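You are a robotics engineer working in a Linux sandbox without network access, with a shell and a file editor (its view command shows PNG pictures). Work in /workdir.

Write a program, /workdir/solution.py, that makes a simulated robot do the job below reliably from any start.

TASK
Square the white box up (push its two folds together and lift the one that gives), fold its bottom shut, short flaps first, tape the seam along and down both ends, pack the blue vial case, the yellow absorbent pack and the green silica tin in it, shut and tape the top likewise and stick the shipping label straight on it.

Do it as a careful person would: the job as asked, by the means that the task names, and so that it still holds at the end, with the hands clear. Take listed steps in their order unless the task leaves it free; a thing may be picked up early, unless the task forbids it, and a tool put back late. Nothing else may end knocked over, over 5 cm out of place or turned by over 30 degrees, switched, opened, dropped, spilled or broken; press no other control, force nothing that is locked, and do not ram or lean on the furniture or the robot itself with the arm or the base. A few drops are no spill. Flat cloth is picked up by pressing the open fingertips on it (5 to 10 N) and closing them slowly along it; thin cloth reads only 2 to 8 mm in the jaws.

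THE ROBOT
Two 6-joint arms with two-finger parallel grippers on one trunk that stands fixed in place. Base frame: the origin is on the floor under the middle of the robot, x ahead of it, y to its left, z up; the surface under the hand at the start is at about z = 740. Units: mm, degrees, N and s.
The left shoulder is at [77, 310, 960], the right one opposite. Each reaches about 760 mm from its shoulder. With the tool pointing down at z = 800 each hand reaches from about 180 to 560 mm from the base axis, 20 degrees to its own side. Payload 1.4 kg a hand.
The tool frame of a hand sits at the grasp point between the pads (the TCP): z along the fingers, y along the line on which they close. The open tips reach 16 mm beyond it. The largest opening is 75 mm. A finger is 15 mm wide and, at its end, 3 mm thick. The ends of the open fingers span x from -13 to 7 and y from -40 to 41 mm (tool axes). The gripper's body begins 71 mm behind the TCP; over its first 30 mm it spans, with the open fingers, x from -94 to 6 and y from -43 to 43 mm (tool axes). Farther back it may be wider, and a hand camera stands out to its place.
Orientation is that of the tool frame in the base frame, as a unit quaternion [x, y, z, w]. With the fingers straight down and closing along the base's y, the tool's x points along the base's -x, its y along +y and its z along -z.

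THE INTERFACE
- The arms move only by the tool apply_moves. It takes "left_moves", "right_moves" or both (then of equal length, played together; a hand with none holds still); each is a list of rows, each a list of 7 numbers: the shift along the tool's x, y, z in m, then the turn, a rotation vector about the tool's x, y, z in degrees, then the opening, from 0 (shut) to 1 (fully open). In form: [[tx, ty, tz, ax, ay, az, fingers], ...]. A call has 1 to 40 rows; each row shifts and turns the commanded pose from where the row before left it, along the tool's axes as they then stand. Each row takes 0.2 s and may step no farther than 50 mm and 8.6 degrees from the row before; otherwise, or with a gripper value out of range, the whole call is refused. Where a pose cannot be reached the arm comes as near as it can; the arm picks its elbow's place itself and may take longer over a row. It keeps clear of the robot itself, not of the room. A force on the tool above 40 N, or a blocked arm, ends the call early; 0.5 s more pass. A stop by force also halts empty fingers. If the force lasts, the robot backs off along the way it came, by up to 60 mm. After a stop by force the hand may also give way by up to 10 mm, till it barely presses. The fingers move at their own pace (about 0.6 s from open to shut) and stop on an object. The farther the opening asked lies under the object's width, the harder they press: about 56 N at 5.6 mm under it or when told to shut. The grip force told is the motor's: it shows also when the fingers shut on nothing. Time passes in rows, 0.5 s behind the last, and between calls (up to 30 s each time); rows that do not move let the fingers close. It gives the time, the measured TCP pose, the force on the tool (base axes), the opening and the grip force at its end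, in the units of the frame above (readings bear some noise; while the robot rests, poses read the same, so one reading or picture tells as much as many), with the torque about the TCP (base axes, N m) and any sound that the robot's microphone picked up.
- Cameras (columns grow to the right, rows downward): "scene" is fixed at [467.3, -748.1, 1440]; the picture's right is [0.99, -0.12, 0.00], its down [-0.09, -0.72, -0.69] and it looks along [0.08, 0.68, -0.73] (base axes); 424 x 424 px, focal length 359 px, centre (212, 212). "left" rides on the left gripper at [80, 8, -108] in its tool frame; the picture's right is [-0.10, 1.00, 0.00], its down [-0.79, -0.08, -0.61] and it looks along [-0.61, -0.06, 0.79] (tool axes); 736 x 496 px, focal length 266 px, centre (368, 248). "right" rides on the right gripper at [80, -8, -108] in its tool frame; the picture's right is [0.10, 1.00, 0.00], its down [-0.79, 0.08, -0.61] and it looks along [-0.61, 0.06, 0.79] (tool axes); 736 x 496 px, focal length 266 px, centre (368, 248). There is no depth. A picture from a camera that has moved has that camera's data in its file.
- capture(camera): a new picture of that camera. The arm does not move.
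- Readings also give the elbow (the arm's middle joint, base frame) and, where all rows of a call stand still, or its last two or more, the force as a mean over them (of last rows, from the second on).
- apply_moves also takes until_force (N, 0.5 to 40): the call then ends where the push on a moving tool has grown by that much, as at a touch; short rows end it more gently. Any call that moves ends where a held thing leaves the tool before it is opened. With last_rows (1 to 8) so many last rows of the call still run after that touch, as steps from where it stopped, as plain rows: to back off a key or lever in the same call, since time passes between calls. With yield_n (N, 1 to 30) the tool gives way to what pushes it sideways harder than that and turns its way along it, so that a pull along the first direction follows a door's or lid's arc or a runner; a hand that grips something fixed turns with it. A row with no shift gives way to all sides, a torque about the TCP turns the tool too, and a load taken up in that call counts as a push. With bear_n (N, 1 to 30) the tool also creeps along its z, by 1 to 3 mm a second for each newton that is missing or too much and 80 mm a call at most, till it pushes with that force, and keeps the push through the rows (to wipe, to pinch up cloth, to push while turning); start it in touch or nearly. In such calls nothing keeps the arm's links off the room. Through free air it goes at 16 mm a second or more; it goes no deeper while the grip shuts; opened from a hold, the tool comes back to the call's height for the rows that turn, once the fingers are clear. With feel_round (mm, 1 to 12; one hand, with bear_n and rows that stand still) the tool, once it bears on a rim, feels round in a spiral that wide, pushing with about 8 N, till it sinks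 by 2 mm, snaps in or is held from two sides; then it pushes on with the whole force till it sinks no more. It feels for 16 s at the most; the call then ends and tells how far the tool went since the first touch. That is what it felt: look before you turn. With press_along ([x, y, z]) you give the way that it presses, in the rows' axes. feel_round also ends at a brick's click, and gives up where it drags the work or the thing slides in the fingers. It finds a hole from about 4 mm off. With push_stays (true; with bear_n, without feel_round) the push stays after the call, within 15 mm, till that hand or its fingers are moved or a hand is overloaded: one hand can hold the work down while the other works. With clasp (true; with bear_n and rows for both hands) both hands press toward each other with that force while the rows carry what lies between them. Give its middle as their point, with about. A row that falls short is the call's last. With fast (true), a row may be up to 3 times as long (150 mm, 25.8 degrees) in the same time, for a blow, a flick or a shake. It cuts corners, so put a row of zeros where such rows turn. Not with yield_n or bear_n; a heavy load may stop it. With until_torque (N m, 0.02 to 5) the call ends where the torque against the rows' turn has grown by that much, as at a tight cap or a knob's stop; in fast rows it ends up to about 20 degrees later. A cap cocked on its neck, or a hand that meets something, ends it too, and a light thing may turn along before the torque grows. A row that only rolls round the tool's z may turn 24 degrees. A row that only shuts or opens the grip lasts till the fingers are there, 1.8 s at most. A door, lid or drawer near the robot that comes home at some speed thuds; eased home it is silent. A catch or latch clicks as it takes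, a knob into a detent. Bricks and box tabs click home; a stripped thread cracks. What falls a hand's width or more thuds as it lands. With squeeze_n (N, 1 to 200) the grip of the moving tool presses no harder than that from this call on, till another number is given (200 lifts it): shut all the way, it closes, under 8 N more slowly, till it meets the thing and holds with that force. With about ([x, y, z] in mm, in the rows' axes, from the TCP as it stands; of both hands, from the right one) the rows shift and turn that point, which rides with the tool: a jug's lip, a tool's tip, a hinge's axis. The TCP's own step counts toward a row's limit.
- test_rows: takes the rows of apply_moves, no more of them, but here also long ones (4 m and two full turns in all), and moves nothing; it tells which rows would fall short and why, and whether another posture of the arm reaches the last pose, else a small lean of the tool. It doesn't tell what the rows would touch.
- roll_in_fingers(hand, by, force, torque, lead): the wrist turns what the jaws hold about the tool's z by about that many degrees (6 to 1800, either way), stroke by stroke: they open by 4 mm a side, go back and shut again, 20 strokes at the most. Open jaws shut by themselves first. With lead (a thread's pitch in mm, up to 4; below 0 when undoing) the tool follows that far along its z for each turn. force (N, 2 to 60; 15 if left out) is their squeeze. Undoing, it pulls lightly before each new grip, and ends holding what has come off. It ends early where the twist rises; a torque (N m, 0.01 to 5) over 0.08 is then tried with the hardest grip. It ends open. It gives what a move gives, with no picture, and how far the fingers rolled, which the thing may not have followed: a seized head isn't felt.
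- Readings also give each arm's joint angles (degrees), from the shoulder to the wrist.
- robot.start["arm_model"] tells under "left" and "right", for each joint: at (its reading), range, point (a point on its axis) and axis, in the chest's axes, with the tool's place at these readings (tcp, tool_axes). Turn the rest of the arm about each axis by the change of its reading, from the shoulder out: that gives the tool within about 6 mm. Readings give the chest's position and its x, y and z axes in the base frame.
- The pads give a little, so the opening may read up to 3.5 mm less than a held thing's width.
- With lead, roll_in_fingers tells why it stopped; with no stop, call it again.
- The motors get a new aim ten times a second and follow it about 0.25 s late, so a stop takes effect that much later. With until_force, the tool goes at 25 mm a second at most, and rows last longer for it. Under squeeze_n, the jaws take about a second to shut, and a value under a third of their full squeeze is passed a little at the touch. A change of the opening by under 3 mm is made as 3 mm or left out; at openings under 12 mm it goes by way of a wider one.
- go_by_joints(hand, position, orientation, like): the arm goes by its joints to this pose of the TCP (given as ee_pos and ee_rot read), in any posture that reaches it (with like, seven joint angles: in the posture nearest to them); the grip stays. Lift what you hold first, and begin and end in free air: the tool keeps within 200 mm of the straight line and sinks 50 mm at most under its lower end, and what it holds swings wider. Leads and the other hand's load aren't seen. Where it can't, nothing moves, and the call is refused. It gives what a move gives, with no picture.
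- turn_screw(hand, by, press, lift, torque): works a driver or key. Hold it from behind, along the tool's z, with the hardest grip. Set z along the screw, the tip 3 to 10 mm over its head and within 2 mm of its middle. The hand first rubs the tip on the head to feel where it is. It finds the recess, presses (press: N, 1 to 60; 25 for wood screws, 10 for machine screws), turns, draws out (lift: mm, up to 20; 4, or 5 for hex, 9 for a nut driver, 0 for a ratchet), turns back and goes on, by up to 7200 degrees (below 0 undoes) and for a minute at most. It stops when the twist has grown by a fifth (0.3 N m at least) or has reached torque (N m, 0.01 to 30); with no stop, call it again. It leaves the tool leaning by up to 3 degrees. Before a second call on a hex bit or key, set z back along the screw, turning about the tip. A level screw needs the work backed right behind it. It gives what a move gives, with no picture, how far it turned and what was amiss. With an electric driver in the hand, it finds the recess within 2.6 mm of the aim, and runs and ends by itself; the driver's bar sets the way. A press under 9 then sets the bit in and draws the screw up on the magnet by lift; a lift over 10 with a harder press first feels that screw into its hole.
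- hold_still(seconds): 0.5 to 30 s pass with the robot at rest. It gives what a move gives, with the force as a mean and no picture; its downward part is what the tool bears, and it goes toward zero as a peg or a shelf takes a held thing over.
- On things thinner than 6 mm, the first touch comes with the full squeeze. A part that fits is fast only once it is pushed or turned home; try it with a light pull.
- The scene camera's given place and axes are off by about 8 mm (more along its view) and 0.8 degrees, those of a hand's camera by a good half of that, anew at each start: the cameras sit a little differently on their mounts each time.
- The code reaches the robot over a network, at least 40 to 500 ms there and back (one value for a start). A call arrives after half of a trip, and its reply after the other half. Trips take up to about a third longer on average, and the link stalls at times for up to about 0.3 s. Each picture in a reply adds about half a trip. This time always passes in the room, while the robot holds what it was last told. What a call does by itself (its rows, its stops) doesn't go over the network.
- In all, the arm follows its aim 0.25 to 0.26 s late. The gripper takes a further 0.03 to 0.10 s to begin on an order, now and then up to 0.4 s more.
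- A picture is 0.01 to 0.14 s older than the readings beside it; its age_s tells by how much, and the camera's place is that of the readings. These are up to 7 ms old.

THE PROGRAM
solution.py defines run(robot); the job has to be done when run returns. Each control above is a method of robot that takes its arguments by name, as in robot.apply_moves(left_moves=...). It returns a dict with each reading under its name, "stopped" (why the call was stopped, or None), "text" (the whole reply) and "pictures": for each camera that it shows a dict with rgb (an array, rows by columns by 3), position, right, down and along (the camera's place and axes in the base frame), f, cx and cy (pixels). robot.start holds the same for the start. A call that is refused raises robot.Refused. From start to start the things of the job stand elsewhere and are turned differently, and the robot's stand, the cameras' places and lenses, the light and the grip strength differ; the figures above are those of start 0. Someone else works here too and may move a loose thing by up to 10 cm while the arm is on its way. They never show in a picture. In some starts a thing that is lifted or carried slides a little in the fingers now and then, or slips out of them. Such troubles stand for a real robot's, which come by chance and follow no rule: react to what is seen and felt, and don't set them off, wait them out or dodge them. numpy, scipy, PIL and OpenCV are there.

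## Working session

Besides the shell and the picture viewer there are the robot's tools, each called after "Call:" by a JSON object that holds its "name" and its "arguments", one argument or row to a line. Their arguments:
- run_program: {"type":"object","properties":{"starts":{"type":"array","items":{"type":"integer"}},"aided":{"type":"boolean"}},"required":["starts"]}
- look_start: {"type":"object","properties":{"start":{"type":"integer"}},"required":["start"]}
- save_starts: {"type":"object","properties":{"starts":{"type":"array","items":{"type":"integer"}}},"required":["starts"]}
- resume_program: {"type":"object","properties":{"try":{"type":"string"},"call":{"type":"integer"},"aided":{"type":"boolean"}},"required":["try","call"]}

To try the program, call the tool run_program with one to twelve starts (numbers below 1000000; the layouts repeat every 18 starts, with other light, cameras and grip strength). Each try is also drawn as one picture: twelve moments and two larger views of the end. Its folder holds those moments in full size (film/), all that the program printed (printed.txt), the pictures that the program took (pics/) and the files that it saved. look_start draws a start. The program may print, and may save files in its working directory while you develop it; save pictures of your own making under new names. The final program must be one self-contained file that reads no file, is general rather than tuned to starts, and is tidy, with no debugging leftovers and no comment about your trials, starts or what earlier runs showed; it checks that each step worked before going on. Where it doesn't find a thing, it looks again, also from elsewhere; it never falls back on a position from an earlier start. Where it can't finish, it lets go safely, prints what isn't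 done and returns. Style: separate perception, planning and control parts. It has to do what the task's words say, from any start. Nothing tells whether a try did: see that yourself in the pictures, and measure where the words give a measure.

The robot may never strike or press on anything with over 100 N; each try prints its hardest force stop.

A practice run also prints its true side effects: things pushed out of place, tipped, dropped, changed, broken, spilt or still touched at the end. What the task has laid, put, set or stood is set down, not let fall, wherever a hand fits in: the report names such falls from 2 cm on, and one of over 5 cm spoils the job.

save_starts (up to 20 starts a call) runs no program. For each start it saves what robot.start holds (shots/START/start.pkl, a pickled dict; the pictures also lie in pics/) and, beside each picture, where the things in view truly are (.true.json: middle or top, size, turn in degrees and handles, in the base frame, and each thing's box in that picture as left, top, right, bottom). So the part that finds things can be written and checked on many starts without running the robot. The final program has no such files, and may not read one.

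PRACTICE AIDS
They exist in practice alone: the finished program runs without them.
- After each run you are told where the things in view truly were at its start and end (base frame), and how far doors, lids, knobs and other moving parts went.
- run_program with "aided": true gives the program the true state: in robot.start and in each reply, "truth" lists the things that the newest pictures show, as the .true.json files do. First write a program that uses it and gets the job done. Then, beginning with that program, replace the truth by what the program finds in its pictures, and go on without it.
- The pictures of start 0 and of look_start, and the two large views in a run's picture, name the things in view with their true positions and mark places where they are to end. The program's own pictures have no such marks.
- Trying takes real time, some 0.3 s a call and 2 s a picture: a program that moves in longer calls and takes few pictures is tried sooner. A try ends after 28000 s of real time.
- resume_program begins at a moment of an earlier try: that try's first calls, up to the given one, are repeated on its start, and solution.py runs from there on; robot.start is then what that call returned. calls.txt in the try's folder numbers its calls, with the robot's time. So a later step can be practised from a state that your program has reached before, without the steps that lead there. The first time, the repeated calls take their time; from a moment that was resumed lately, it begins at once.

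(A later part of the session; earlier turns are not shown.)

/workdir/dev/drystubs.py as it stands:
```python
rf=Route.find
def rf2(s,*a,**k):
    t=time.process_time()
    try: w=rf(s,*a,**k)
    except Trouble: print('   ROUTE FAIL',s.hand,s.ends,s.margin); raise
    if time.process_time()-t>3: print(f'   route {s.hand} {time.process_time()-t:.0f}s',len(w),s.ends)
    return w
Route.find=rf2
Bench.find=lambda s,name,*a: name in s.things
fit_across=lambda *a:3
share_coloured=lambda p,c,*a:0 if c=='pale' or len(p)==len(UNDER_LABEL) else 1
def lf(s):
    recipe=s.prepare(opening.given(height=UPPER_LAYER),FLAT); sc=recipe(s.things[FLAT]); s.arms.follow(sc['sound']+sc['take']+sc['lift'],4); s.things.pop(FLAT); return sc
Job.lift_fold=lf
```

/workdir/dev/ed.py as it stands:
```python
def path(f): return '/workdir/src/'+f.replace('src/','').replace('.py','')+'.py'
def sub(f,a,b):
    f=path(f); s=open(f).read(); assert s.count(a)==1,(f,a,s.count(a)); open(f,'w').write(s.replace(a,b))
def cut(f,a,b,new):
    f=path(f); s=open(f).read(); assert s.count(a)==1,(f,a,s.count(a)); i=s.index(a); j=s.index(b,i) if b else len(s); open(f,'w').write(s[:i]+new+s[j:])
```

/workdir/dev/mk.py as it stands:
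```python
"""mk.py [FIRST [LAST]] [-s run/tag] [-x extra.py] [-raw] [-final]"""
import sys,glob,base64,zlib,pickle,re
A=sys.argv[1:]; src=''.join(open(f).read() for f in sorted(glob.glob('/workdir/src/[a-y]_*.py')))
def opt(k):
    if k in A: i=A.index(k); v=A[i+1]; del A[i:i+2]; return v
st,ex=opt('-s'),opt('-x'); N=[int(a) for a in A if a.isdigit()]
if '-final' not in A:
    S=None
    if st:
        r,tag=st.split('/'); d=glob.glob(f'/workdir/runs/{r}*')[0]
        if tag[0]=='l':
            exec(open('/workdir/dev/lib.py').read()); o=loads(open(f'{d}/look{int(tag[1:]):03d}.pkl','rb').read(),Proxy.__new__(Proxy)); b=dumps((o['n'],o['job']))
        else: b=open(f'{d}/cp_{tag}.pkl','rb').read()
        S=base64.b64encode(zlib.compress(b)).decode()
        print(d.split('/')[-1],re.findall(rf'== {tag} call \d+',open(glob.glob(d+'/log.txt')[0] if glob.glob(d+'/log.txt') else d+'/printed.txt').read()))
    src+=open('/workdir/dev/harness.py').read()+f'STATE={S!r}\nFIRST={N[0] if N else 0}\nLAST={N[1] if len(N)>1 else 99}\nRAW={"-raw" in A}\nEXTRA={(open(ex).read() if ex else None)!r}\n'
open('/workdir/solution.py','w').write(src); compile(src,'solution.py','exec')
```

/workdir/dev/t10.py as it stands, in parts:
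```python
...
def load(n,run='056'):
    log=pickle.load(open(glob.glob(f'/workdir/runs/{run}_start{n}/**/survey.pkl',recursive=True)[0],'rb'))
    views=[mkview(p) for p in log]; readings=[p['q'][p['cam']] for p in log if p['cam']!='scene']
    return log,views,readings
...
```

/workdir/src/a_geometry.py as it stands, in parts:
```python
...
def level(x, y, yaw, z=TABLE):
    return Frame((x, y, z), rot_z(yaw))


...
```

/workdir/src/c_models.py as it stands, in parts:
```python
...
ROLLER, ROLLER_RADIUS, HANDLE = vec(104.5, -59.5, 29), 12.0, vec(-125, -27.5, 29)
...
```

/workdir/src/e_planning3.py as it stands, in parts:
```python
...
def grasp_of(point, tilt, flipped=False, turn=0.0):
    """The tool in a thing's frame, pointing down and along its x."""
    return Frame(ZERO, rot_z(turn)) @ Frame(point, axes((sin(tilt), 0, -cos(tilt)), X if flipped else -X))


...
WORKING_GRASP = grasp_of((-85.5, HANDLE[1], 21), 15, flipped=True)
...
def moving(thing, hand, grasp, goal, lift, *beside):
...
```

```bash
cd /workdir; cat src/e_planning2.py src/e_planning3.py
```

```text
# --- scripts, and how they are fitted to the table ------------------------------------

# The aims of the hands, the model of the thing that they work on, whether the fingers may touch
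# it, the model of a thing that the first of the hands carries, and whether the pose is binding.
Pose = namedtuple("Pose", "aims worked touching carried binding")
Plan = namedtuple("Plan", "values place script worst in_the_way")
# A shortfall is 0 where there is ample room and 10 where there is none left.
AMPLE, BEARABLE = 4.0, 7.5


class Script(dict):
    """Named runs of poses. A hand that has no aim in a pose stays where it is."""

    def add(self, name, worked=None, touching=True, carried=None, **aims):
        self.setdefault(name, []).append(Pose(aims, worked, touching, carried, True))

    def then(self, following):
        """Makes the place at which this script ends suit the one that is to follow."""
        self["then"] = [pose._replace(binding=False) for pose in following.poses[::2]]
        return self

    @property
    def poses(self):
        aims, poses = {}, []
        for pose in (pose for run in self.values() for pose in run):
            aims = {**pose.aims, **{hand: aim for hand, aim in aims.items() if hand not in pose.aims}}
            poses.append(pose._replace(aims=aims))
        return poses

    @property
    def sweep(self):
        """Balls for all that moves."""
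        groups = []
        for pose in self.poses:
            groups += [arm_shape(hand, joints_at(hand, aim.tool), aim.grip) for hand, aim in pose.aims.items()]
            groups += [bulk(model) for model in (pose.worked, pose.carried) if model]
        return balls(*groups)


class Recipe:
    """Writes a script for things from free values: ranges as (least, usual, most), choices as lists."""

    def __init__(self, write, free, station=None, values=()):
        self.write, self.free, self.station, self.values = write, free, station, dict(values)

    def __call__(self, *things, **values):
        usual = {name: free[0] if isinstance(free, list) else free[1] for name, free in self.free.items()}
        return self.write(*things, **{**usual, **self.values, **values})

    def given(self, **values):
        """The same recipe with these values settled."""
        free = {name: free for name, free in self.free.items() if name not in values}
        return Recipe(self.write, free, self.station, {**self.values, **values})

    def like(self, values):
        """The same recipe with these values as its usual ones."""
        free = {name: (free[0], values[name], free[2]) if isinstance(free, tuple) else free
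                for name, free in self.free.items()}
        return Recipe(self.write, free, self.station, self.values)

    def here(self):
        return Recipe(self.write, self.free, None, self.values)


def recipe(station=None, **free):
    """A station holds the ranges of x, y and yaw within which the thing may be shifted first."""
    return lambda write: Recipe(write, free, station)


def bulk(model):
    return balls((model.edges[::2], 2.0), (model.skin[::3], 2.0))


def shortfall(room, wanted):
    return 10 * np.maximum(1 - np.asarray(room) / wanted, 0)


class Planner:
    """Tunes a recipe till its poses are within reach and clear of what stands about."""

    def __init__(self, bench, thing, *also_handled):
        self.bench, self.thing, self.also_handled = bench, thing, also_handled
        handled = [one.name for one in (thing, *also_handled)]
        others = [other for other in bench.things.values() if other.name not in handled]
        groups = [bench.fixtures] + [other.model.blocks for other in others]
        self.names = np.array(["fixtures"] + [other.name for other in others])
        self.blocks = [b for group in groups for b in group]
        self.firsts = np.cumsum([0] + [len(group) for group in groups[:-1]])
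        self.already = np.max([self._crowding(one.model) for one in (thing, *also_handled)], axis=0)
        self._postures = {}

    def plan(self, recipe):
        """A plan for the thing where it stands if that will do, and round the items if that can be."""
        plan = self._plan_at(recipe, None)
        if plan.worst > AMPLE and recipe.station:
            shifted = self._plan_at(recipe, recipe.station)
            if shifted.worst < plan.worst - 2 * (plan.worst < BEARABLE):
                plan = shifted
        if plan.worst > BEARABLE:
            raise NoRoom(f"there is no room to work on the {self.thing.name}")
        return plan

    def _plan_at(self, recipe, station):
        plan = self._tune(recipe, station, ITEM_SIZE)
        if plan.worst < BEARABLE and plan.in_the_way:
            around = self._tune(recipe.like(plan.values), station, ())
            if around.worst < AMPLE:
                return around
        return plan

    def _tune(self, recipe, station, movable):
        ranges = {name: free for name, free in recipe.free.items() if isinstance(free, tuple)}
        choices = {name: free for name, free in recipe.free.items() if isinstance(free, list)}
        choices = [dict(zip(choices, chosen)) for chosen in product(*choices.values())]
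        low, usual, high = np.array([*ranges.values(), *(station or ())], float).reshape(-1, 3).T
        scale, fixed = (high - low) / 4, ~np.isin(self.names, list(movable))
        low, high = (low - usual) / scale, (high - usual) / scale

        def weigh(steps, chosen):
            numbers = usual + steps * scale
            values = {**dict(zip(ranges, numbers)), **chosen}
            place = level(*numbers[-3:]) if station else None
            script = recipe(self.thing.at(place or self.thing.place), *self.also_handled, **values)
            own, others = self.shortfalls(script)
            misfit = np.concatenate([own.ravel(), others[:, fixed].ravel()])
            in_the_way = self.names[~fixed & (others.max(0) > AMPLE)].tolist()
            return np.concatenate([misfit, 0.7 * steps]), Plan(values, place, script, misfit.max(), in_the_way)

        def best(starts, count):
            return sorted(starts, key=lambda start: np.linalg.norm(weigh(*start)[0]))[:count]

        def starts():
            yield from best([(0 * usual, chosen) for chosen in choices], 2)
            random = np.random.default_rng(0)
            yield from best([(0.8 * random.uniform(low, high), choices[k % len(choices)])
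                             for k in range(5 * len(usual))], 8)

        plans = []
        for steps, chosen in starts():
            if len(usual):
                steps = descend(lambda steps: weigh(steps, chosen)[0], steps, low, high)
            plans.append(weigh(steps, chosen)[1])
            good_enough = min(AMPLE + 0.8 * (len(plans) - 1), BEARABLE - 0.5)
            if min(plan.worst for plan in plans) < good_enough or recipe.station and not station:
                break
        return min(plans, key=lambda plan: plan.worst)

    def _nearness(self, shape, wanted):
        return shortfall(np.minimum.reduceat(gaps(shape, self.blocks), self.firsts), wanted)

    def _crowding(self, model):
        """How far a thing comes too near to each of the others and, last, to the table's edge."""
        low = model.edges[model.edges[:, 2] < TABLE + 14]
        return np.append(self._nearness(bulk(model), 22), shortfall(self.bench.inset(low).min(initial=99) + 35, 35))

    def _posture(self, hand, aim):
        """The arm's shape, whole and in two parts, and its shortfalls that the work has no part in."""
        key = hand, aim.grip, aim.tool.p.tobytes(), aim.tool.R.tobytes()
        if key not in self._postures:
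            q = joints_at(hand, aim.tool)
            shape = arm_shape(hand, q, aim.grip)
            fingers, rest = (Balls(*(part[(shape.radii == 0) == kind] for part in shape)) for kind in (True, False))
            own = shortfall((joint_margin(q), gaps(rest, [self.bench.table])[0]), (12, 14))
            if len(self._postures) > 1000:
                self._postures.clear()
            self._postures[key] = shape, fingers, rest, own, self._nearness(shape, 20)
        return self._postures[key]

    def shortfalls(self, script):
        """For each pose: those of the hands at their work, and those toward each other thing."""
        own, others = [], []
        for pose in script.poses:
            mine, near, shapes = np.zeros(11), np.zeros((4, len(self.names))), []
            for k, (hand, aim) in enumerate(pose.aims.items()):
                shape, fingers, rest, mine[4 * k:4 * k + 2], near[k] = self._posture(hand, aim)
                shapes.append(shape)
                if pose.worked:
                    mine[4 * k + 2] = shortfall(gaps(rest, pose.worked.blocks).min(), 10)
                    mine[4 * k + 3] = shortfall(gaps(fingers, pose.worked.blocks).min() + 11 * pose.touching, 8)
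            if len(shapes) == 2:
                mine[8] = shortfall(gap_between(*shapes), 30)
            if pose.carried:
                near[2] = self._nearness(bulk(pose.carried), 16)
                if len(shapes) == 2:
                    mine[9] = shortfall(gaps(shapes[1], pose.carried.blocks).min(), 14)
                elif pose.worked and not pose.touching:
                    mine[9] = shortfall(gaps(bulk(pose.carried), pose.worked.blocks).min(), 25)
            if pose.worked:
                *near[3], mine[10] = np.maximum(self._crowding(pose.worked) - self.already, 0)
            own.append(mine if pose.binding else AMPLE * mine / (mine + 8))
            others.append(near if pose.binding else AMPLE * near / (near + 8))
        return np.array(own), np.vstack(others)

    def free_spot(self, hand, sweep):
        """A place for the thing within easy reach, well away from all else and from a sweep."""
        spots = GRID[::3, ::3].reshape(-1, 3)
        reach = np.linalg.norm((spots - arm_base(hand))[:, :2], axis=1)
        spots = spots[(reach > 260) & (reach < 500) & (self.bench.inset(spots) > 45) & (spots[:, 1] < self.bench.left - 130)]
        reach = np.linalg.norm((spots - arm_base(hand))[:, :2], axis=1)
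        low = sweep.centres[:, 2] - sweep.radii < TABLE + 60
        swept = (cdist(spots[:, :2], sweep.centres[low, :2]) - sweep.radii[low]).min(1, initial=999)
        beside = np.array([gaps(balls((spot + UP * 25, 0)), self.blocks).min() for spot in spots])
        worth = (np.minimum(swept, 110) + np.minimum(beside, 100) + 0.25 * np.minimum(SIDE[hand] * spots[:, 1], 450)
                 - 0.05 * np.linalg.norm(spots - self.thing.place.p, axis=1) - 0.6 * np.maximum(reach - 410, 0))
        size = ITEM_SIZE[self.thing.name][0] / 2
        worth[(swept < size + 20) | (beside < size + 20)] = -np.inf
        if np.isinf(worth.max(initial=-np.inf)):
            raise Trouble(f"there is no free place for the {self.thing.name}")
        return spots[worth.argmax()]


def descend(misfit, values, low, high):
    """The values between bounds, sought from the ones given, that make the sum of squared misfits small."""
    now = misfit(values)
    for _ in range(10):
        if np.abs(now).max() < 1.5:
            break
        slopes = np.column_stack([misfit(values + step * 0.05) - now for step in np.eye(len(values))]) / 0.05
        pull = -slopes.T @ now
        slopes[:, ((values <= low) & (pull < 0)) | ((values >= high) & (pull > 0))] = 0
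        trials = [np.clip(values - np.linalg.solve(slopes.T @ slopes + damping * np.eye(len(values)), slopes.T @ now),
                          low, high) for damping in (0.3, 5, 60, 800)]
        after, best = min(((misfit(trial), trial) for trial in trials), key=lambda pair: pair[0] @ pair[0])
        gain = now @ now - after @ after
        if gain > 0:
            values, now = best, after
        if gain < 1 + 0.03 * now @ now:
            break
    return values


# --- the recipes ----------------------------------------------------------------------

X, Y = EYE[0], EYE[1]
END_WALL = HALF_LENGTH + HALF_CARD
REST = {hand: Aim(tool_at(hand, mirrored(hand, (-10, -25, 125, 45, 10, 0))), 1.0) for hand in HANDS}


def touch(frame, point, R, into, force=0.0, grip=0.0, down=0.0):
    """The fingertips at a point of a frame, leading with the corner that meets the surface first."""
    x, y, _ = np.tanh(4 * into @ R)
    at = vec(9 * x - 3, 3 * y * (grip == 0), 16)
    return Aim(frame @ placing(at, vec(*point), R), grip, frame.R @ into * force - UP * down, at)


def turning(hand, a, b):
    """Aims from one to another that turn the tool the way its joints can go."""
    start, end = joints_at(hand, a.tool), joints_at(hand, b.tool)
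    return [b._replace(tool=Frame(a.tool.toward(b.tool, share).p, tool_at(hand, start + (end - start) * share).R))
            for share in (0.25, 0.5, 0.75, 1)]


def both(aim_of):
    return {hand: aim_of(hand, SIDE[hand]) for hand in HANDS}


def way(start, goal, bow):
    """Places from a start to a goal, on a line that may bow toward the robot or away."""
    return [start.toward(goal, share).shifted(X * bow * sin(180 * share)) for share in (0.25, 0.5, 0.75, 1)]


@recipe(tilt=(0, 14, 40), apart=(60, 110, 150), near=(-40, 10, 60), bow=(-60, 0, 60))
def dragging(flat, goal, tilt, apart, near, bow):
    """Two fingertips on top of the flat box slide it over the table."""
    def press(place, height, force=0, toward=None):
        def aim(hand, side):
            point = vec(-near, apart * side, 11 + height)
            aim = touch(Frame(), place @ point, leaning(-25 * side, tilt, -25 * side), -UP, force)
            drag = (toward or place) @ point - place @ point
            return aim._replace(push=aim.push + drag / (np.linalg.norm(drag) + 1) * force * 0.6)
        return both(aim)

    script, places = Script(), [flat.place, *way(flat.place, goal, bow)]
    script.add("ready", flat.model, **press(flat.place, 45))
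    for force in (0, 5):
        script.add("take", flat.model, **press(flat.place, 0, force))
    for place, toward in zip(places, [*places[1:], goal]):
        script.add("shift", flat.at(place).model, **press(place, 0, 5, toward))
    for height in (0, 45):
        script.add("leave", **press(goal, height))
    return script


@recipe(left_toward=(-110, -50, -10), left_tilt=(20, 45, 70), right_toward=(10, 55, 120), right_tilt=(20, 42, 70),
        left_roll=(-100, 0, 100), right_roll=(-100, 0, 100), follow=(0, 0.5, 1), near=(-25, 0, 25),
        up=(-15, 10, 30), bow=(-60, 0, 60))
def shifting(carton, goal, left_toward, left_tilt, right_toward, right_tilt, left_roll, right_roll,
             follow, near, up, bow):
    """Two fingertips, one on each end wall, slide the box over the table."""
    lean = {"left": (left_toward, left_tilt, left_toward + left_roll),
            "right": (right_toward, right_tilt, right_toward + right_roll)}

    def hold(place, gap, force=0, raised=0):
        middle = (carton.place.yaw + goal.yaw) / 2
        turn = rot_z(follow * (place.yaw - middle) + (middle - 90) / 2 - place.yaw)
        point = vec(0, near, carton.attitude.p[2] + up + raised) - X * up * sin(carton.lean) * sin(carton.tip)
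< truncated lines 299-420 >
...*other)

    add("ready", start, 0.6, 70, **{OTHER[hand]: REST[OTHER[hand]]})
    add("take", start, 0.6)
    for step in (*np.linspace(start, angle, 5), (angle + end) / 2, end):
        add("bend", step, 0.0)
    add("bend", end, 0.5)
    add("leave", end, 0.5, 70)
    script.result = carton.folded(end, flap)
    return script


bending_short = recipe(FOLDING_STATION, angle=(36, 42, 50), along=(-45, -10, 25), pitch=(22, 40, 55), deep=(16, 20, 26),
                       flipped=[False])(bending)
bending_long = recipe(angle=(72, 82, 84), along=(78, 88, 92), pitch=(30, 55, 75), deep=(16, 20, 28),
                      flipped=[False, True])(bending)


def on_flap(carton, flap, R, along, angle, force=0, out=HALF_CARD, radius=57):
    """A fingertip on the outside of a flap, with the tool's axes given in those of the box."""
    hinge = replace(carton, lean=0.0).hinge(flap, angle)
    return touch(hinge, (TOWARD[flap] * along, out, radius), hinge.R.T @ carton.frame.R @ R, -Y, force)


@recipe(station=FOLDING_STATION, forward=(2, 8, 16), near=(-25, -8, 20))
def folding_short(carton, forward, near):
    """Each short flap, already bent, is pushed deep into the box, so that it springs back to about level."""
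    def add(name, hands, angle, tilt=32, **how):
        script.add(name, carton.without(*SHORT_FLAPS), **{hand: on_flap(
            carton, HANDS.index(hand), axes((-SIDE[hand] * tan(tilt), -tan(forward), -1), SIDE[hand] * X),
            near, angle, **how) for hand in hands})

    script = Script()
    add("ready", HANDS, 0, out=28, radius=105)
    add("fold", HANDS, 0, out=15)
    for angle, force in ((20, 0), (45, 3), (70, 4), (100, 4), (130, 4)):
        add("fold", HANDS, angle, force=force)
    for hand, (angle, tilt) in product(HANDS, ((145, 20), (160, 8), (170, 7), (160, 8), (145, 20), (130, 35))):
        add("fold", [hand], angle, tilt, force=2)
    for angle, radius in ((100, 57), (60, 57), (30, 110)):
        add("leave", HANDS, angle, radius=radius)
    script.result = carton.folded(85, *SHORT_FLAPS)
    return script


@recipe(right_along=(-40, -15, 40), right_slant=(-0.1, 0.3, 0.9), right_tilt=(15, 30, 50),
        left_along=(-10, 15, 50), left_slant=(0, 0.15, 0.6), left_tilt=(35, 52, 68))
def folding_long(carton, right_along, right_slant, right_tilt, left_along, left_slant, left_tilt):
    """Both long flaps, already bent, are pushed a little past level."""
    right, left = (right_slant, -sin(right_tilt), -cos(right_tilt)), (-sin(left_tilt), left_slant, -cos(left_tilt))

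    def add(name, angle, **how):
        script.add(name, carton.folded(max(angle, 35), *LONG_FLAPS).without(*SHORT_FLAPS),
                   right=on_flap(carton, 2, axes(right, Y), right_along, angle, **how),
                   left=on_flap(carton, 3, axes(left, Y), left_along, angle, **how))

    script = Script()
    add("ready", 15, out=20, radius=105)
    for angle, force in ((15, 0), (35, 0), (55, 4), (75, 8), (90, 10), (106, 12)):
        add("fold", angle, force=force)
    for angle, force in ((80, 4), (45, 0)):
        add("leave", angle, force=force)
    add("leave", 15, out=20, radius=105)
    script.result = carton.folded(46, *LONG_FLAPS)
    return script


@recipe(station=TAPING_STATION, hold_along=(50, 68, 85), hold_tilt=(22, 32, 38), brace_along=(-30, 45, 62),
        brace_toward=(100, 130, 150), brace_tilt=(35, 62, 76), brace_grip=(0.6, 0.8, 1), flip=[0, 180])
def taping(carton, gun, grasp, hold_along, hold_tilt, brace_along, brace_toward, brace_tilt, brace_grip, flip):
    """The left hand holds the flaps shut, then steadies the box; the right one rolls the tape on."""
    script, top, box = Script(), carton.top, replace(carton, flaps=SHUT).solid
    wall = END_WALL + ROLLER_RADIUS

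    def roll(name, along, height, lean, push=ZERO, **left):
        R = axes(Y, (-sin(lean), 0, -cos(lean)))
        place = top @ placing(ROLLER, vec(along, 0, height), R)
        aim = Aim(place @ grasp, 0.0, top.R @ push, grasp.inverse @ ROLLER)
        script.add(name, box, carried=gun.at(place).model, right=aim, **left)

    def hold(height, force=0, back=0):
        return touch(top, (hold_along + back, 0, height), axes((-sin(hold_tilt), 0, -cos(hold_tilt)), X), -UP, force, 1.0)

    def brace(height, force=0):
        across = -66 + brace_grip * FULL_OPENING / 2 * abs(cos(brace_toward))
        return touch(top, (brace_along, across, height), leaning(brace_toward, brace_tilt, brace_toward + flip),
                     -UP, force, brace_grip)

    # The arm is so soft at the roller that it is led clear past each corner before it presses the other way.
    on_top, pause = ROLLER_RADIUS, -25
    roll("ready", -wall - 40, -25, -20, left=hold(95, back=20))
    for height, force in ((45, 0), (0, 12), (0, 26)):
        script.add("hold", box, left=hold(height, force))
    for along, height, force in ((-wall - 15, -TAPE_END, 0), (-wall, -TAPE_END, 0), (-wall, -TAPE_END, 5), (-wall, -14, 5)):
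        roll("wall", along, height, -20, X * force)
    roll("start", -wall, on_top + 10, -20, 3 * X)
    roll("start", 8 - END_WALL, on_top + 10, -15)
    roll("start", 8 - END_WALL, on_top, -15, -6 * UP)
    roll("start", pause, on_top, 0, -6 * UP)
    for aim in (hold(0), hold(35), *turning("left", hold(35), brace(35)), brace(0), brace(0, 28)):
        roll("brace", pause, on_top, 0, -6 * UP, left=aim)
    for along, lean, force in ((40, 20, 6), (80, 35, 6), (END_WALL - 6, 50, 5), (END_WALL + 6, 55, 2), (wall + 8, 60, 0)):
        roll("finish", along, on_top, lean, -force * UP)
    roll("finish", wall + 8, -8, 60)
    for height in (-8, 6 - TAPE_END):
        roll("finish", wall, height, 60, -5 * X)
    roll("cut", wall, -TAPE_END, 30, -4 * X)
    roll("leave", wall + 20, -TAPE_END, 30)
    roll("leave", wall + 20, 45, 30, left=brace(0))
    script.add("leave", box, left=brace(35))
    return script


@recipe(station=((385, 440, 490), (-170, -10, 130), (62, 90, 118)),
        x=(365, 480, 540), y=(-170, -10, 130), yaw=(65, 90, 115), cant=(8, 12, 15), roll=(12, 25, 42), up=(30, 42, 48))
def laying_down(carton, x, y, yaw, cant, roll, up):
    """The open fingertips clasp the end walls and turn the open end from below toward the robot."""
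    fin = vec(0, -cos(roll), -sin(roll))

    def clasp(box, gap, force=0):
        return both(lambda hand, side: touch(
            box.frame, (side * (END_WALL + gap), -up, 0),
            axes(-side * X * cos(cant) - fin * sin(cant), -fin), -side * X, force, 1.0))

    script, lying = Script(), replace(carton, place=level(x, y, yaw), tip=90.0)
    script.add("ready", carton.solid, **clasp(carton, 25))
    for force in (0, 15):
        script.add("take", carton.solid, **clasp(carton, 0, force))
    for share in np.linspace(0, 1, 7):
        box = replace(carton, place=carton.place.toward(lying.place, share).raised(14), tip=180 - 90 * share)
        script.add("turn", box.solid, **clasp(box, 0, 15))
    for gap, force in ((0, 15), (0, 0), (25, 0)):
        script.add("leave", lying.solid, **clasp(lying, gap, force))
    script.result = lying
    return script.then(standing_up(lying, x=420, y=y))


def grasp_of(point, tilt, flipped=False, turn=0.0):
    """The tool in a thing's frame, pointing down and along its x."""
    return Frame(ZERO, rot_z(turn)) @ Frame(point, axes((sin(tilt), 0, -cos(tilt)), X if flipped else -X))


# The gun can be picked up as it lies only with the near grasp, and worked only with the other.
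NEAR_GRASP = grasp_of((-99.5, HANDLE[1], 21), 20)
WORKING_GRASP = grasp_of((-85.5, HANDLE[1], 21), 15, flipped=True)


def add_taking(script, thing, hand, grasp, lift, *beside):
    tool, near, opening = thing.place @ grasp, joined(thing.model, *beside), HOLDING[thing.name].opening
    script.add("ready", near, **{hand: Aim(tool.backed(75), opening), OTHER[hand]: REST[OTHER[hand]]})
    script.add("take", near, **{hand: Aim(tool, opening)})
    script.add("lift", **{hand: Aim(tool.raised(lift), 0.0)})
    script.grasp = grasp


def moving(thing, hand, grasp, goal, lift, *beside):
    script, near = Script(), joined(*beside) if beside else None
    add_taking(script, thing, hand, grasp, lift, *beside)
    for place in way(thing.place.raised(lift), goal.raised(lift), 0):
        script.add("carry", near, False, thing.at(place).model, **{hand: Aim(place @ grasp, 0.0)})
    for back in (0, 75):
        script.add("leave", near, False, **{hand: Aim((goal @ grasp).backed(back), HOLDING[thing.name].opening)})
    script.result = thing.at(goal)
    return script


def item_grasp(item, tilt, ahead, flipped, end, spin):
    height = ITEM_SIZE[item.name][2]
    if item.name == TIN:
        return grasp_of((0, 0, height - 12), tilt, flipped, spin - item.place.yaw)
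    return grasp_of((ahead, 0, height - 10), tilt, flipped, end)


@recipe(tilt=(0, 15, 55), spin=(-100, 0, 100), turn=(-90, 0, 90), lift=(12, 20, 120), end=[0, 180], flipped=[False, True])
def setting_aside(item, hand, spot, tilt, spin, turn, lift, end, flipped):
    grasp = item_grasp(item, tilt, 0, flipped, end, spin)
    return moving(item, hand, grasp, level(*spot[:2], item.place.yaw + turn), lift)


@recipe(x=(400, 520, 640), y=(-560, -420, -250), yaw=(30, 62, 100), lift=(15, 25, 60))
def parking_gun(gun, x, y, yaw, lift):
    """The gun is laid down at an angle at which the working grasp is within reach."""
    script = moving(gun, "right", NEAR_GRASP, level(x, y, yaw), lift)
    script.update({"next " + name: run for name, run in taking_gun(script.result).items()})
    return script


@recipe(station=((400, 480, 560), (-170, -40, 130), (85, 120, 150)), lift=(25, 50, 60))
def returning_gun(carton, gun, home, lift):
    return moving(gun, "right", NEAR_GRASP, home, lift, carton.solid)


@recipe()
def taking_gun(gun):
    script = Script()
    add_taking(script, gun, "right", WORKING_GRASP, 60)
    return script


FLOOR = HALF_CARD - SHORT_HINGE


# Where each item lies across the box, and how high above its floor. All keep to the middle of its
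# length, where the short flaps can swing down past them.
STOWAGE = {CASE: (-38, 0), PACK: (38, 0), TIN: (-38, ITEM_SIZE[CASE][2])}


@recipe(station=((360, 420, 480), (-170, 0, 150), (55, 90, 125)),
        tilt=(0, 10, 30), ahead=(-10, 5, 20), along=(-7, 0, 7), cant=(13, 15, 17), spin=(-100, 0, 100),
        end=[0, 180], flipped=[False, True])
def packing(carton, item, hand, tilt, ahead, along, cant, spin, end, flipped):
    """An item goes in lengthwise, canted so that the body of the hand stays in the middle of the box."""
    script, width, (across, base) = Script(), ITEM_SIZE[item.name][1], STOWAGE[item.name]
    grasp = item_grasp(item, tilt, ahead, flipped, end, spin)
    add_taking(script, item, hand, grasp, 60, carton.solid)
    heading = spin - item.place.yaw if item.name == TIN else end
    R = rot_x(np.sign(across) * cant) @ rot_z(90 + 90 * SIDE[hand] - heading)

    def add(name, height, share, play):
        place = Frame((along, across * share, FLOOR + base + width / 2 * sin(cant) + height), R)
        script.add(name, carton.model, share == 1,
                   **{hand: Aim(carton.frame @ place @ grasp, (width + play) / FULL_OPENING)})

    clear = LONG_HINGE + FLAP + 14 - FLOOR - base
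    add("above", clear, 0, 0)
    for height, share in ((95 - base, 0.45), (50 - base, 1), (0, 1)):
        add("lower", height, share, 0)
    for height, share in ((30, 1), (105 - base, 0.45), (clear, 0)):
        add("leave", height, share, 9)
    return script


@recipe(spin=(-50, 0, 50), nod=(-18, 0, 18), pan=(-24, 0, 24), height=(250, 275, 310), hand=list(HANDS))
def peering(carton, spin, nod, pan, height, hand):
    """A hand's camera looks down into the open box."""
    script, R = Script(), rot_z(spin + 90 - 90 * SIDE[hand]) @ rot_x(nod) @ rot_y(pan) @ DOWN
    tool = Frame(carton.frame @ (UP * height), R) @ camera_mount(hand).inverse
    script.add("ready", carton.solid, False, **{**REST, hand: Aim(tool, 1.0)})
    return script


PINCHING_TIP = vec(-3, 0, 16)


def pitched(grasp, pitch):
    """A grasp of the label, turned down about the fingertips."""
    return placing(PINCHING_TIP, grasp @ PINCHING_TIP, rot_y(pitch) @ grasp.R)


@recipe(swing=(-45, 0, 45), aside=(-15, 0, 15), pitch=(0, 14, 40), flipped=[False, True])
def peeling(feeder, swing, aside, pitch, flipped):
    """The left hand pinches by its faces the end of the label that stands out, and lifts it off the feeder."""
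    script, label, opening = Script(), feeder.place @ Frame(LABEL_PLACE), HOLDING[LABEL].opening
    pinch = vec(LABEL_PINCH - LABEL_SIZE[0] / 2 - 8 * abs(sin(swing)), aside, 0)
    script.grasp = placing(PINCHING_TIP, pinch, rot_z(swing) @ axes(X, Y * (1 - 2 * flipped)))
    tool = label @ pitched(script.grasp, pitch)
    script.add("ready", feeder.model, False, left=Aim(tool.backed(45), opening), right=REST["right"])
    script.add("take", FEEDER_BODY.at(feeder.place), left=Aim(tool, opening))
    for along, height in ((0, 8), (4, 25), (14, 50), (14, 100)):
        script.add("peel", left=Aim(tool.shifted(label.R @ vec(along, 0, height)), 0.0))
    return script


@recipe(station=((420, 490, 560), (-230, -130, 40), (85, 128, 160)), pitch=(20, 23, 34),
        press_toward=(-10, 45, 110), press_tilt=(10, 22, 36), press_roll=(-100, 0, 100), half=[-1, 1])
def labelling(carton, grasp, pitch, press_toward, press_tilt, press_roll, half):
    """The label's hanging end is set on first. The right hand holds it while the left lets go.

    It is then dabbed down all over; rubbing would drag the box along.
    """
    script, box, length = Script(), carton.solid, LABEL_SIZE[0]
    label = carton.top @ Frame((0, half * 30, 0), rot_z(180))

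    def lay(height, grip=0.0, back=0):
        nearer = length - np.sqrt(length ** 2 - min(height, 60) ** 2)
        return Aim(label @ pitched(grasp, pitch).shifted((nearer - back, 0, height + grip * FULL_OPENING / 2)), grip)

    def press(height, force=0, along=22, across=0):
        R = label.R.T @ leaning(press_toward, press_tilt, press_toward + press_roll)
        return touch(label, (along, across, height), R, -UP, force)

    script.add("ready", box, left=lay(105), right=Aim(press(100).tool.backed(60), 0.0))
    for height in (65, 45, 25, 12, 4):
        script.add("lay", box, left=lay(height))
    for height, force in ((30, 0), (0, 0), (0, 8)):
        script.add("press", box, right=press(height, force))
    for height, back in ((4, 0), (4, 0), (4, 35), (40, 70)):
        script.add("let go", box, left=lay(height, 0.2, back))
    script.add("let go", box, right=press(16))
    script.add("away", box, left=REST["left"])
    for along, across in product(np.linspace(-50, 50, 7), (-27, 0, 27)):
        for height, force in ((16, 0), (0, 7), (0, 7), (16, 0), (16, 0)):
            script.add("dab", box, right=press(height, force, along, across))
    script.add("dab", box, right=press(60))
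    return script
```

```bash
cd /workdir; grep -n -i -B1 -A28 "^HANDLE\|def gun_model" src/c_models.py | sed -n 1,70p; grep -n -A8 "^HOLDING" src/c_models.py; cat dev/dry.py; python - <<'E'
import pickle
L=pickle.load(open('dev/layouts.pkl','rb')); print(type(L), (list(L.items())[0] if isinstance(L,dict) else L[0]).__repr__()[:900])
E
```

```text
99-
100:def gun_model():
101-    """The gun lies on its side, with its x from the handle toward the roller."""
102-    return joined(cuboid((129, 22, 28), "red", HANDLE, 9), drum(ROLLER_RADIUS, 48, "dark", ROLLER),
103-                  drum(54, 48, "orange", (0, 0, 30), hollow=38), drum(38, 0, "red", (0, 0, 54)))
104-
105-
106-# The tape on its way from the roll to the roller.
107-LOOSE_TAPE = cuboid((106, 0, 48), "orange", spacing=5).at(Frame((52, -63, 29), rot_z(-9.5)))
108-FEEDER_BODY = cuboid((107, 118, 73), "dark", (4.7, 0, 36.5))
109-MODELS = {
110-    CASE: cuboid(ITEM_SIZE[CASE], "blue", (0, 0, 19), 7),
111-    PACK: cuboid(ITEM_SIZE[PACK], "yellow", (0, 0, 15), 7),
112-    TIN: drum(24, 36, "green", (0, 0, 18)),
113-    GUN: gun_model(),
114-    FEEDER: joined(FEEDER_BODY, cuboid(LABEL_SIZE, "white", LABEL_PLACE, 6)),
115-    BARE_FEEDER: FEEDER_BODY,
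116-    LABEL: cuboid(LABEL_SIZE + 25 * UP, "white", -12 * UP),     # with the room into which it droops
117-    LEAFLET: cuboid((297, 420, 0), "grey", spacing=20).at(placing((-148.5, 0, 0), ZERO, rot_y(-63))),
118-    FLAT: flat_box_model(),
119-}
120-
121-
122-@dataclass(frozen=True)
123-class Thing:
124-    name: str
125-    place: Frame
126-
127-    @property
128-    def form(self):
85:HOLDING = {CASE: Holding(50, 1.0, 15, 1), PACK: Holding(51, 1.0, 10, 0.5), TIN: Holding(48, 1.0, 15, 0.5),
86-           GUN: Holding(21, 0.7, 200, 4), LABEL: Holding(0, 0.45, 200, 0)}
87-
88-
89-def flat_box_model():
90-    """Its x lies along the folds, and the fold that gives is at y = -185."""
91-    corners = []
92-    for side in (-1, 1):
93-        corners += [((126.8 * side, -178, 13), (126.8 * side, 28, 13)),
"""whole job on a perfect follower, from the true layouts: dry.py N... [-f FIRST]"""
exec(open('/workdir/dev/lib.py').read())
sys.path.insert(0,'/workdir/dev'); import fake,os
os.chdir('/tmp')
def load_bench(b,n):
    if n[0]=='r':
        o=loads(open(glob.glob(f'/workdir/runs/{n[1:]}*/cp_1.pkl')[0],'rb').read())[1].bench; b.near,b.right,b.left=o.near,o.right,o.left; b.things.update(o.things); print(b.near,b.right,b.left,[show(t) for t in b.things.values()]); return
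    b.near,b.right,b.left,T=pickle.load(open(f'/workdir/dev/bench{n}.pkl','rb'))
    for k,v in T.items(): b.put(Thing(k,level(*v)))
WHY_SHIFT=True; instrument(); start=pickle.load(open('/workdir/shots/4/start.pkl','rb'))
Worker.glance=lambda s,name,*a,**k: name in s.things
Eyes.look=lambda s,*a,**k: []
snap=lambda *a:0
pick=Worker.pick_up
def pick2(s,name,hand,*a,**k):
    R_.robot.floor[hand]=HOLDING[name].width; pick(s,name,hand,*a,**k)
Worker.pick_up=pick2
grip=Arms.grip
def grip2(s,squeeze=None,**g):
    for h,v in g.items():
        if v>0.05: R_.robot.floor[h]=0
    grip(s,squeeze,**g)
Arms.grip=grip2
if os.path.exists('/workdir/dev/drystubs.py'): exec(open('/workdir/dev/drystubs.py').read())
for n in sys.argv[1:]:
    R_=Proxy(fake.make(globals(),start)); JOB=job=Job(R_); load_bench(job.bench,n); print('START',n,flush=True); t0=time.time()
    job.arms.travel(TRUNK,**postured(SURVEY[-1],HANDS))
    try:
        for k,(what,step) in list(enumerate(job.steps()))[1:]:
            print('==',k,what,R_.n,round(R_.clock),flush=True); loads(dumps((R_.n,JOB))); step()
        print('DONE',n,R_.n,round(R_.clock),round(time.time()-t0))
    except Exception: print('BROKE',n,traceback.format_exc()[-300:])
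<class 'dict'> (0, {'blue vial case': (np.float64(515.0), np.float64(113.0), np.float64(126.0)), 'yellow absorbent pack': (np.float64(463.0), np.float64(281.0), np.float64(157.0)), 'green silica tin': (np.float64(442.0), np.float64(-369.0), np.float64(-77.0)), 'flat box': (np.float64(529.2103672089418), np.float64(-154.22106946441954), np.float64(28.0))})
```

```bash
cd /workdir; sed -n 55,99p src/c_models.py; ls shots | tr '\n' ' '; python - <<'E'
import glob,json
for s in range(18):
    T={}
    for f in glob.glob(f'/workdir/shots/{s}/**/*.true.json',recursive=True):
        t=json.load(open(f)); t=t['things'] if isinstance(t,dict) else t
        for x in t: T[x['name']]=x
    g=T.get('red tape gun'); fe=T.get('label feeder')
    print(s, g and (g['centre'],g['yaw']), fe and (fe['centre'][:2],fe['yaw']))
E
grep -h "tape gun\|pe gun" runs/090_start3/log.txt | head; grep -n "gun" runs/090_start1/log.txt | head -40
```

```text
    runs = [line(a, b, spacing) for a, b in corners]
    tangents = [np.tile(unit(run[-1] - run[0]), (len(run), 1)) for run in runs]
    return Model(np.vstack(runs), np.vstack(tangents), np.zeros((0, 3)), np.array([], str), [])


def skin_of(model):
    return model._replace(edges=model.edges[:0], tangents=model.tangents[:0])


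def fingers_model():
    """The outline of the open fingers as their own camera sees it, in the tool's axes."""
    edges = vec(((3.3, 3.6, 16), (7.7, 6.2, -16)), ((7.7, 6.7, -18), (7.7, 17.6, -43)),
                ((-11.3, 1.2, 16), (-31.3, 0.5, -17)), ((3.7, 1.4, 18), (-8.3, 1.2, 18)))
    edges = edges + vec(0, FULL_OPENING / 2, 0)
    return outline([*edges, *(edges * vec(1, -1, 1))], 3)


# --- things that lie on the table; their frames are on it -----------------------------

CASE, PACK, TIN = "blue vial case", "yellow absorbent pack", "green silica tin"
GUN, FEEDER, LEAFLET, FLAT, BOX = "tape gun", "label feeder", "leaflet", "flat box", "box"
ITEM_SIZE = {CASE: vec(85, 50, 38), PACK: vec(90, 52, 30), TIN: vec(48, 48, 36)}
LABEL, BARE_FEEDER = "shipping label", "empty feeder"
LOOSE = (*ITEM_SIZE, GUN, FEEDER)
LABEL_SIZE, LABEL_PLACE, LABEL_PINCH = vec(114, 76, 0), vec(-25.7, 0, 75.5), 17.0
LABEL_BED = vec(*product(range(-40, 21, 6), range(-28, 29, 7), [LABEL_PLACE[2]]))
ROLLER, ROLLER_RADIUS, HANDLE = vec(104.5, -59.5, 29), 12.0, vec(-125, -27.5, 29)

# How each thing is held: its width in the fingers, how far they open for it, the squeeze, and its weight.
Holding = namedtuple("Holding", "width opening squeeze weight")
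HOLDING = {CASE: Holding(50, 1.0, 15, 1), PACK: Holding(51, 1.0, 10, 0.5), TIN: Holding(48, 1.0, 15, 0.5),
           GUN: Holding(21, 0.7, 200, 4), LABEL: Holding(0, 0.45, 200, 0)}


def flat_box_model():
    """Its x lies along the folds, and the fold that gives is at y = -185."""
    corners = []
    for side in (-1, 1):
        corners += [((126.8 * side, -178, 13), (126.8 * side, 28, 13)),
                    ((123 * side, 43, 12.7), (123 * side, 178, 7.8)),
                    ((58 * side, -183.5, 13), (120 * side, -183.5, 13)),
                    ((56 * side, 182.7, 7.8), (118 * side, 182.7, 7.8))]
    return joined(outline(corners), skin_of(cuboid((246, 366, 0), "white", (0, 0, 7), 14)))


0 1 10 11 12 13 14 15 16 17 2 3 4 5 6 7 8 9 0 None None
1 None None
2 None None
3 None ([685.0, 333.0], -121.0)
4 None ([641.0, 240.0], -90.0)
5 None ([614.0, 275.0], -60.0)
6 ([479.0, -396.0, 769.0], 10.0) ([591.0, 290.0], -90.0)
7 None ([636.0, 268.0], -80.0)
8 None ([510.0, 263.0], -72.0)
9 None None
10 None None
11 None ([652.0, 427.0], -80.0)
12 None None
13 ([578.0, -275.0, 769.0], 27.0) None
14 None ([472.0, 172.0], -99.0)
15 None None
16 None None
17 None None
A try failed, as there is no room to work on the tape gun.
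A try failed, as there is no room to work on the tape gun.
A try failed, as there is no room to work on the tape gun.
A try failed, as there is no room to work on the tape gun.
A try failed, as there is no room to work on the tape gun.
31: parking_gun  w0.0 0s  
32:  [117] pe gun (704,-335,-2) T (700,-334,-2) z769 0s
33:  [128] pe gun (522,-414,61) T (518,-414,62) z769 1s
51: taking_gun  w0.0 0s  
52:  [180] pe gun (520,-419,61) T (518,-414,62) z769 0s
62:  [207] pe gun (519,-417,62) T (517,-414,61) z769 0s
134: taking_gun  w0.0 0s  
135:  [418] pe gun (519,-416,62) T (517,-414,61) z769 0s
145:  [445] pe gun (519,-417,62) T (518,-412,62) z769 0s
148:   put the tape gun back
149: returning_gun  w0.0 0s  
150:  [455] pe gun (522,-410,62) T (518,-412,62) z769 0s
151:  [466] pe gun (702,-335,-2) T (697,-332,-2) z769 0s
```

```bash
cd /workdir; cat > dev/t.py <<'E'
from ed import *
f='src/e_planning3.py'
sub(f,'''# The gun can be picked up as it lies only with the near grasp, and worked only with the other.
NEAR_GRASP = grasp_of((-99.5, HANDLE[1], 21), 20)
WORKING_GRASP''','''# The gun can be worked only with this grasp, which is out of reach unless it lies near and at an angle.
WORKING_GRASP''')
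sub(f,'''def add_taking(''','''def carrying_grasp(tilt):
    return grasp_of((-99.5, HANDLE[1], 21), tilt)


def add_taking(''')
sub(f,'''yaw=(30, 62, 100), lift=(15, 25, 60))
def parking_gun(gun, x, y, yaw, lift):''','''yaw=(30, 62, 100), lift=(15, 25, 60), tilt=(5, 20, 50))
def parking_gun(gun, x, y, yaw, lift, tilt):''')
sub(f,'moving(gun, "right", NEAR_GRASP, level(x, y, yaw), lift)','moving(gun, "right", carrying_grasp(tilt), level(x, y, yaw), lift)')
sub(f,'''lift=(25, 50, 60))
def returning_gun(carton, gun, home, lift):
    return moving(gun, "right", NEAR_GRASP, home''','''lift=(20, 40, 60), tilt=(5, 20, 50))
def returning_gun(carton, gun, home, lift, tilt):
    return moving(gun, "right", carrying_grasp(tilt), home''')
E
PYTHONPATH=dev python dev/t.py; grep -n NEAR_GRASP src/*.py; export OMP_NUM_THREADS=1; ls runs | sed 's/.*start//' | sort -n | uniq -c | tr '\n' ' '; (time python dev/dry.py r090_start3) 2>&1 | grep -v "^  \[" | tail -70
```

```text
      1 0       3 1       1 2       1 3      87 4       2 8       2 13       2 14  standing_up  w1.6 1s  
== 3 fold the bottom's short flaps in 42 119
 folding_short  w4.1 1s  arms@fold8=4
 bending  w1.2 0s  
 bending  w1.2 0s  
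 folding_short  w4.1 1s  arms@fold8=4
== 4 shut and tape the bottom 57 167
 parking_gun  w0.0 0s  
   here (433,0,90) marg1@finish24=130 marg2@leave31=87 arms@cut28=50 held@finish21=32 xtures/0@finish27=11
 taping ->(495,-141,131) w4.4 8s  marg2@brace15=3 arms@finish25=4 xtures/0@finish24=4
 shifting  w1.4 1s  
 taping  w4.1 5s  arms@finish25=4 xtures/0@finish24=4
 bending  w0.3 1s  
 bending  w1.4 1s  
 folding_long  w0.0 0s  
 taping  w4.2 7s  arms@finish24=4 held@finish21=4 xtures/0@finish24=4
 taking_gun  w0.0 0s  
 taping  w4.1 3s  arms@finish25=4 xtures/0@finish24=4
== 5 turn the box over 109 359
   here (495,-141,131) marg1@leave12=14 marg2@ready0=133 fing2@turn4=7 edge@leave10=20 xtures/1@take1=20
 laying_down ->(483,-15,89) w2.9 4s  
 shifting  w0.0 0s  
 laying_down  w2.9 1s  
   here (488,-15,88) fing1@take2=6 fing2@take2=6 xtures/1@take1=12
 standing_up ->(546,-32,89) w1.5 7s  
 shifting  w0.0 0s  
 standing_up  w1.5 0s  
== 6 pack the blue vial case 134 436
 packing  w0.2 0s  
 peering  w0.1 0s  
== 7 pack the yellow absorbent pack 146 468
   here (437,-20,90) marg1@above3=27 body1@lower5=14
 packing ->(480,150,125) w4.9 2s  marg1@above3=5 body1@leave7=5
 shifting  w2.0 1s  
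 packing  w5.0 2s  marg1@above3=5 body1@lower5=5
 peering  w0.0 0s  
== 8 pack the green silica tin 163 517
   here (480,150,125) marg1@leave7=42 body1@lower6=18 fing1@lower4=10 xtures/0@lower6=8
 packing ->(429,-0,90) w1.0 1s  
 shifting  w0.2 1s  
 packing  w1.0 0s  
 peering  w0.1 0s  
== 9 fold the top's short flaps in 181 572
 folding_short  w3.9 1s  arms@fold8=4
 bending  w1.2 0s  
 bending  w1.2 0s  
 folding_short  w3.9 1s  arms@fold8=4
== 10 shut and tape the top 196 620
   here (429,-0,90) marg1@finish24=115 marg2@leave31=59 arms@leave29=53 held@finish21=25 xtures/0@finish27=30
 taping ->(505,-173,132) w3.6 5s  xtures/0@finish27=4
 shifting  w1.6 1s  
 taping  w3.6 0s  xtures/0@finish27=4
 bending  w1.8 1s  
 bending  w2.4 1s  
 folding_long  w0.0 0s  
 taping  w3.6 2s  xtures/0@finish27=4
 taking_gun  w0.0 0s  
 taping  w3.6 2s  xtures/0@finish27=4
== 11 put the tape gun back 238 785
 returning_gun  w1.2 0s  
== 12 stick the label on 247 804
 peeling  w0.0 0s  
 labelling  w0.0 0s  
 peeling  w0.0 0s  
 labelling  w0.0 0s  
DONE r090_start3 265 898 81

real	1m21.136s
user	1m20.701s
sys	0m0.178s
```

```bash
cd /workdir; python dev/mk.py; cat > dev/memlog.sh <<'E'
while true; do echo "$(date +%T) $(free -m | awk '/Mem/{print $3,$7}') $(ps -eo rss,pcpu,nlwp,comm --sort=-rss | awk 'NR>1&&$1>60000{printf "%d/%s/%s ",$1/1024,$2,$3}')"; sleep 20; done
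E
setsid nohup bash dev/memlog.sh > /tmp/mem.log 2>&1 &
```

```text
(no output)
```

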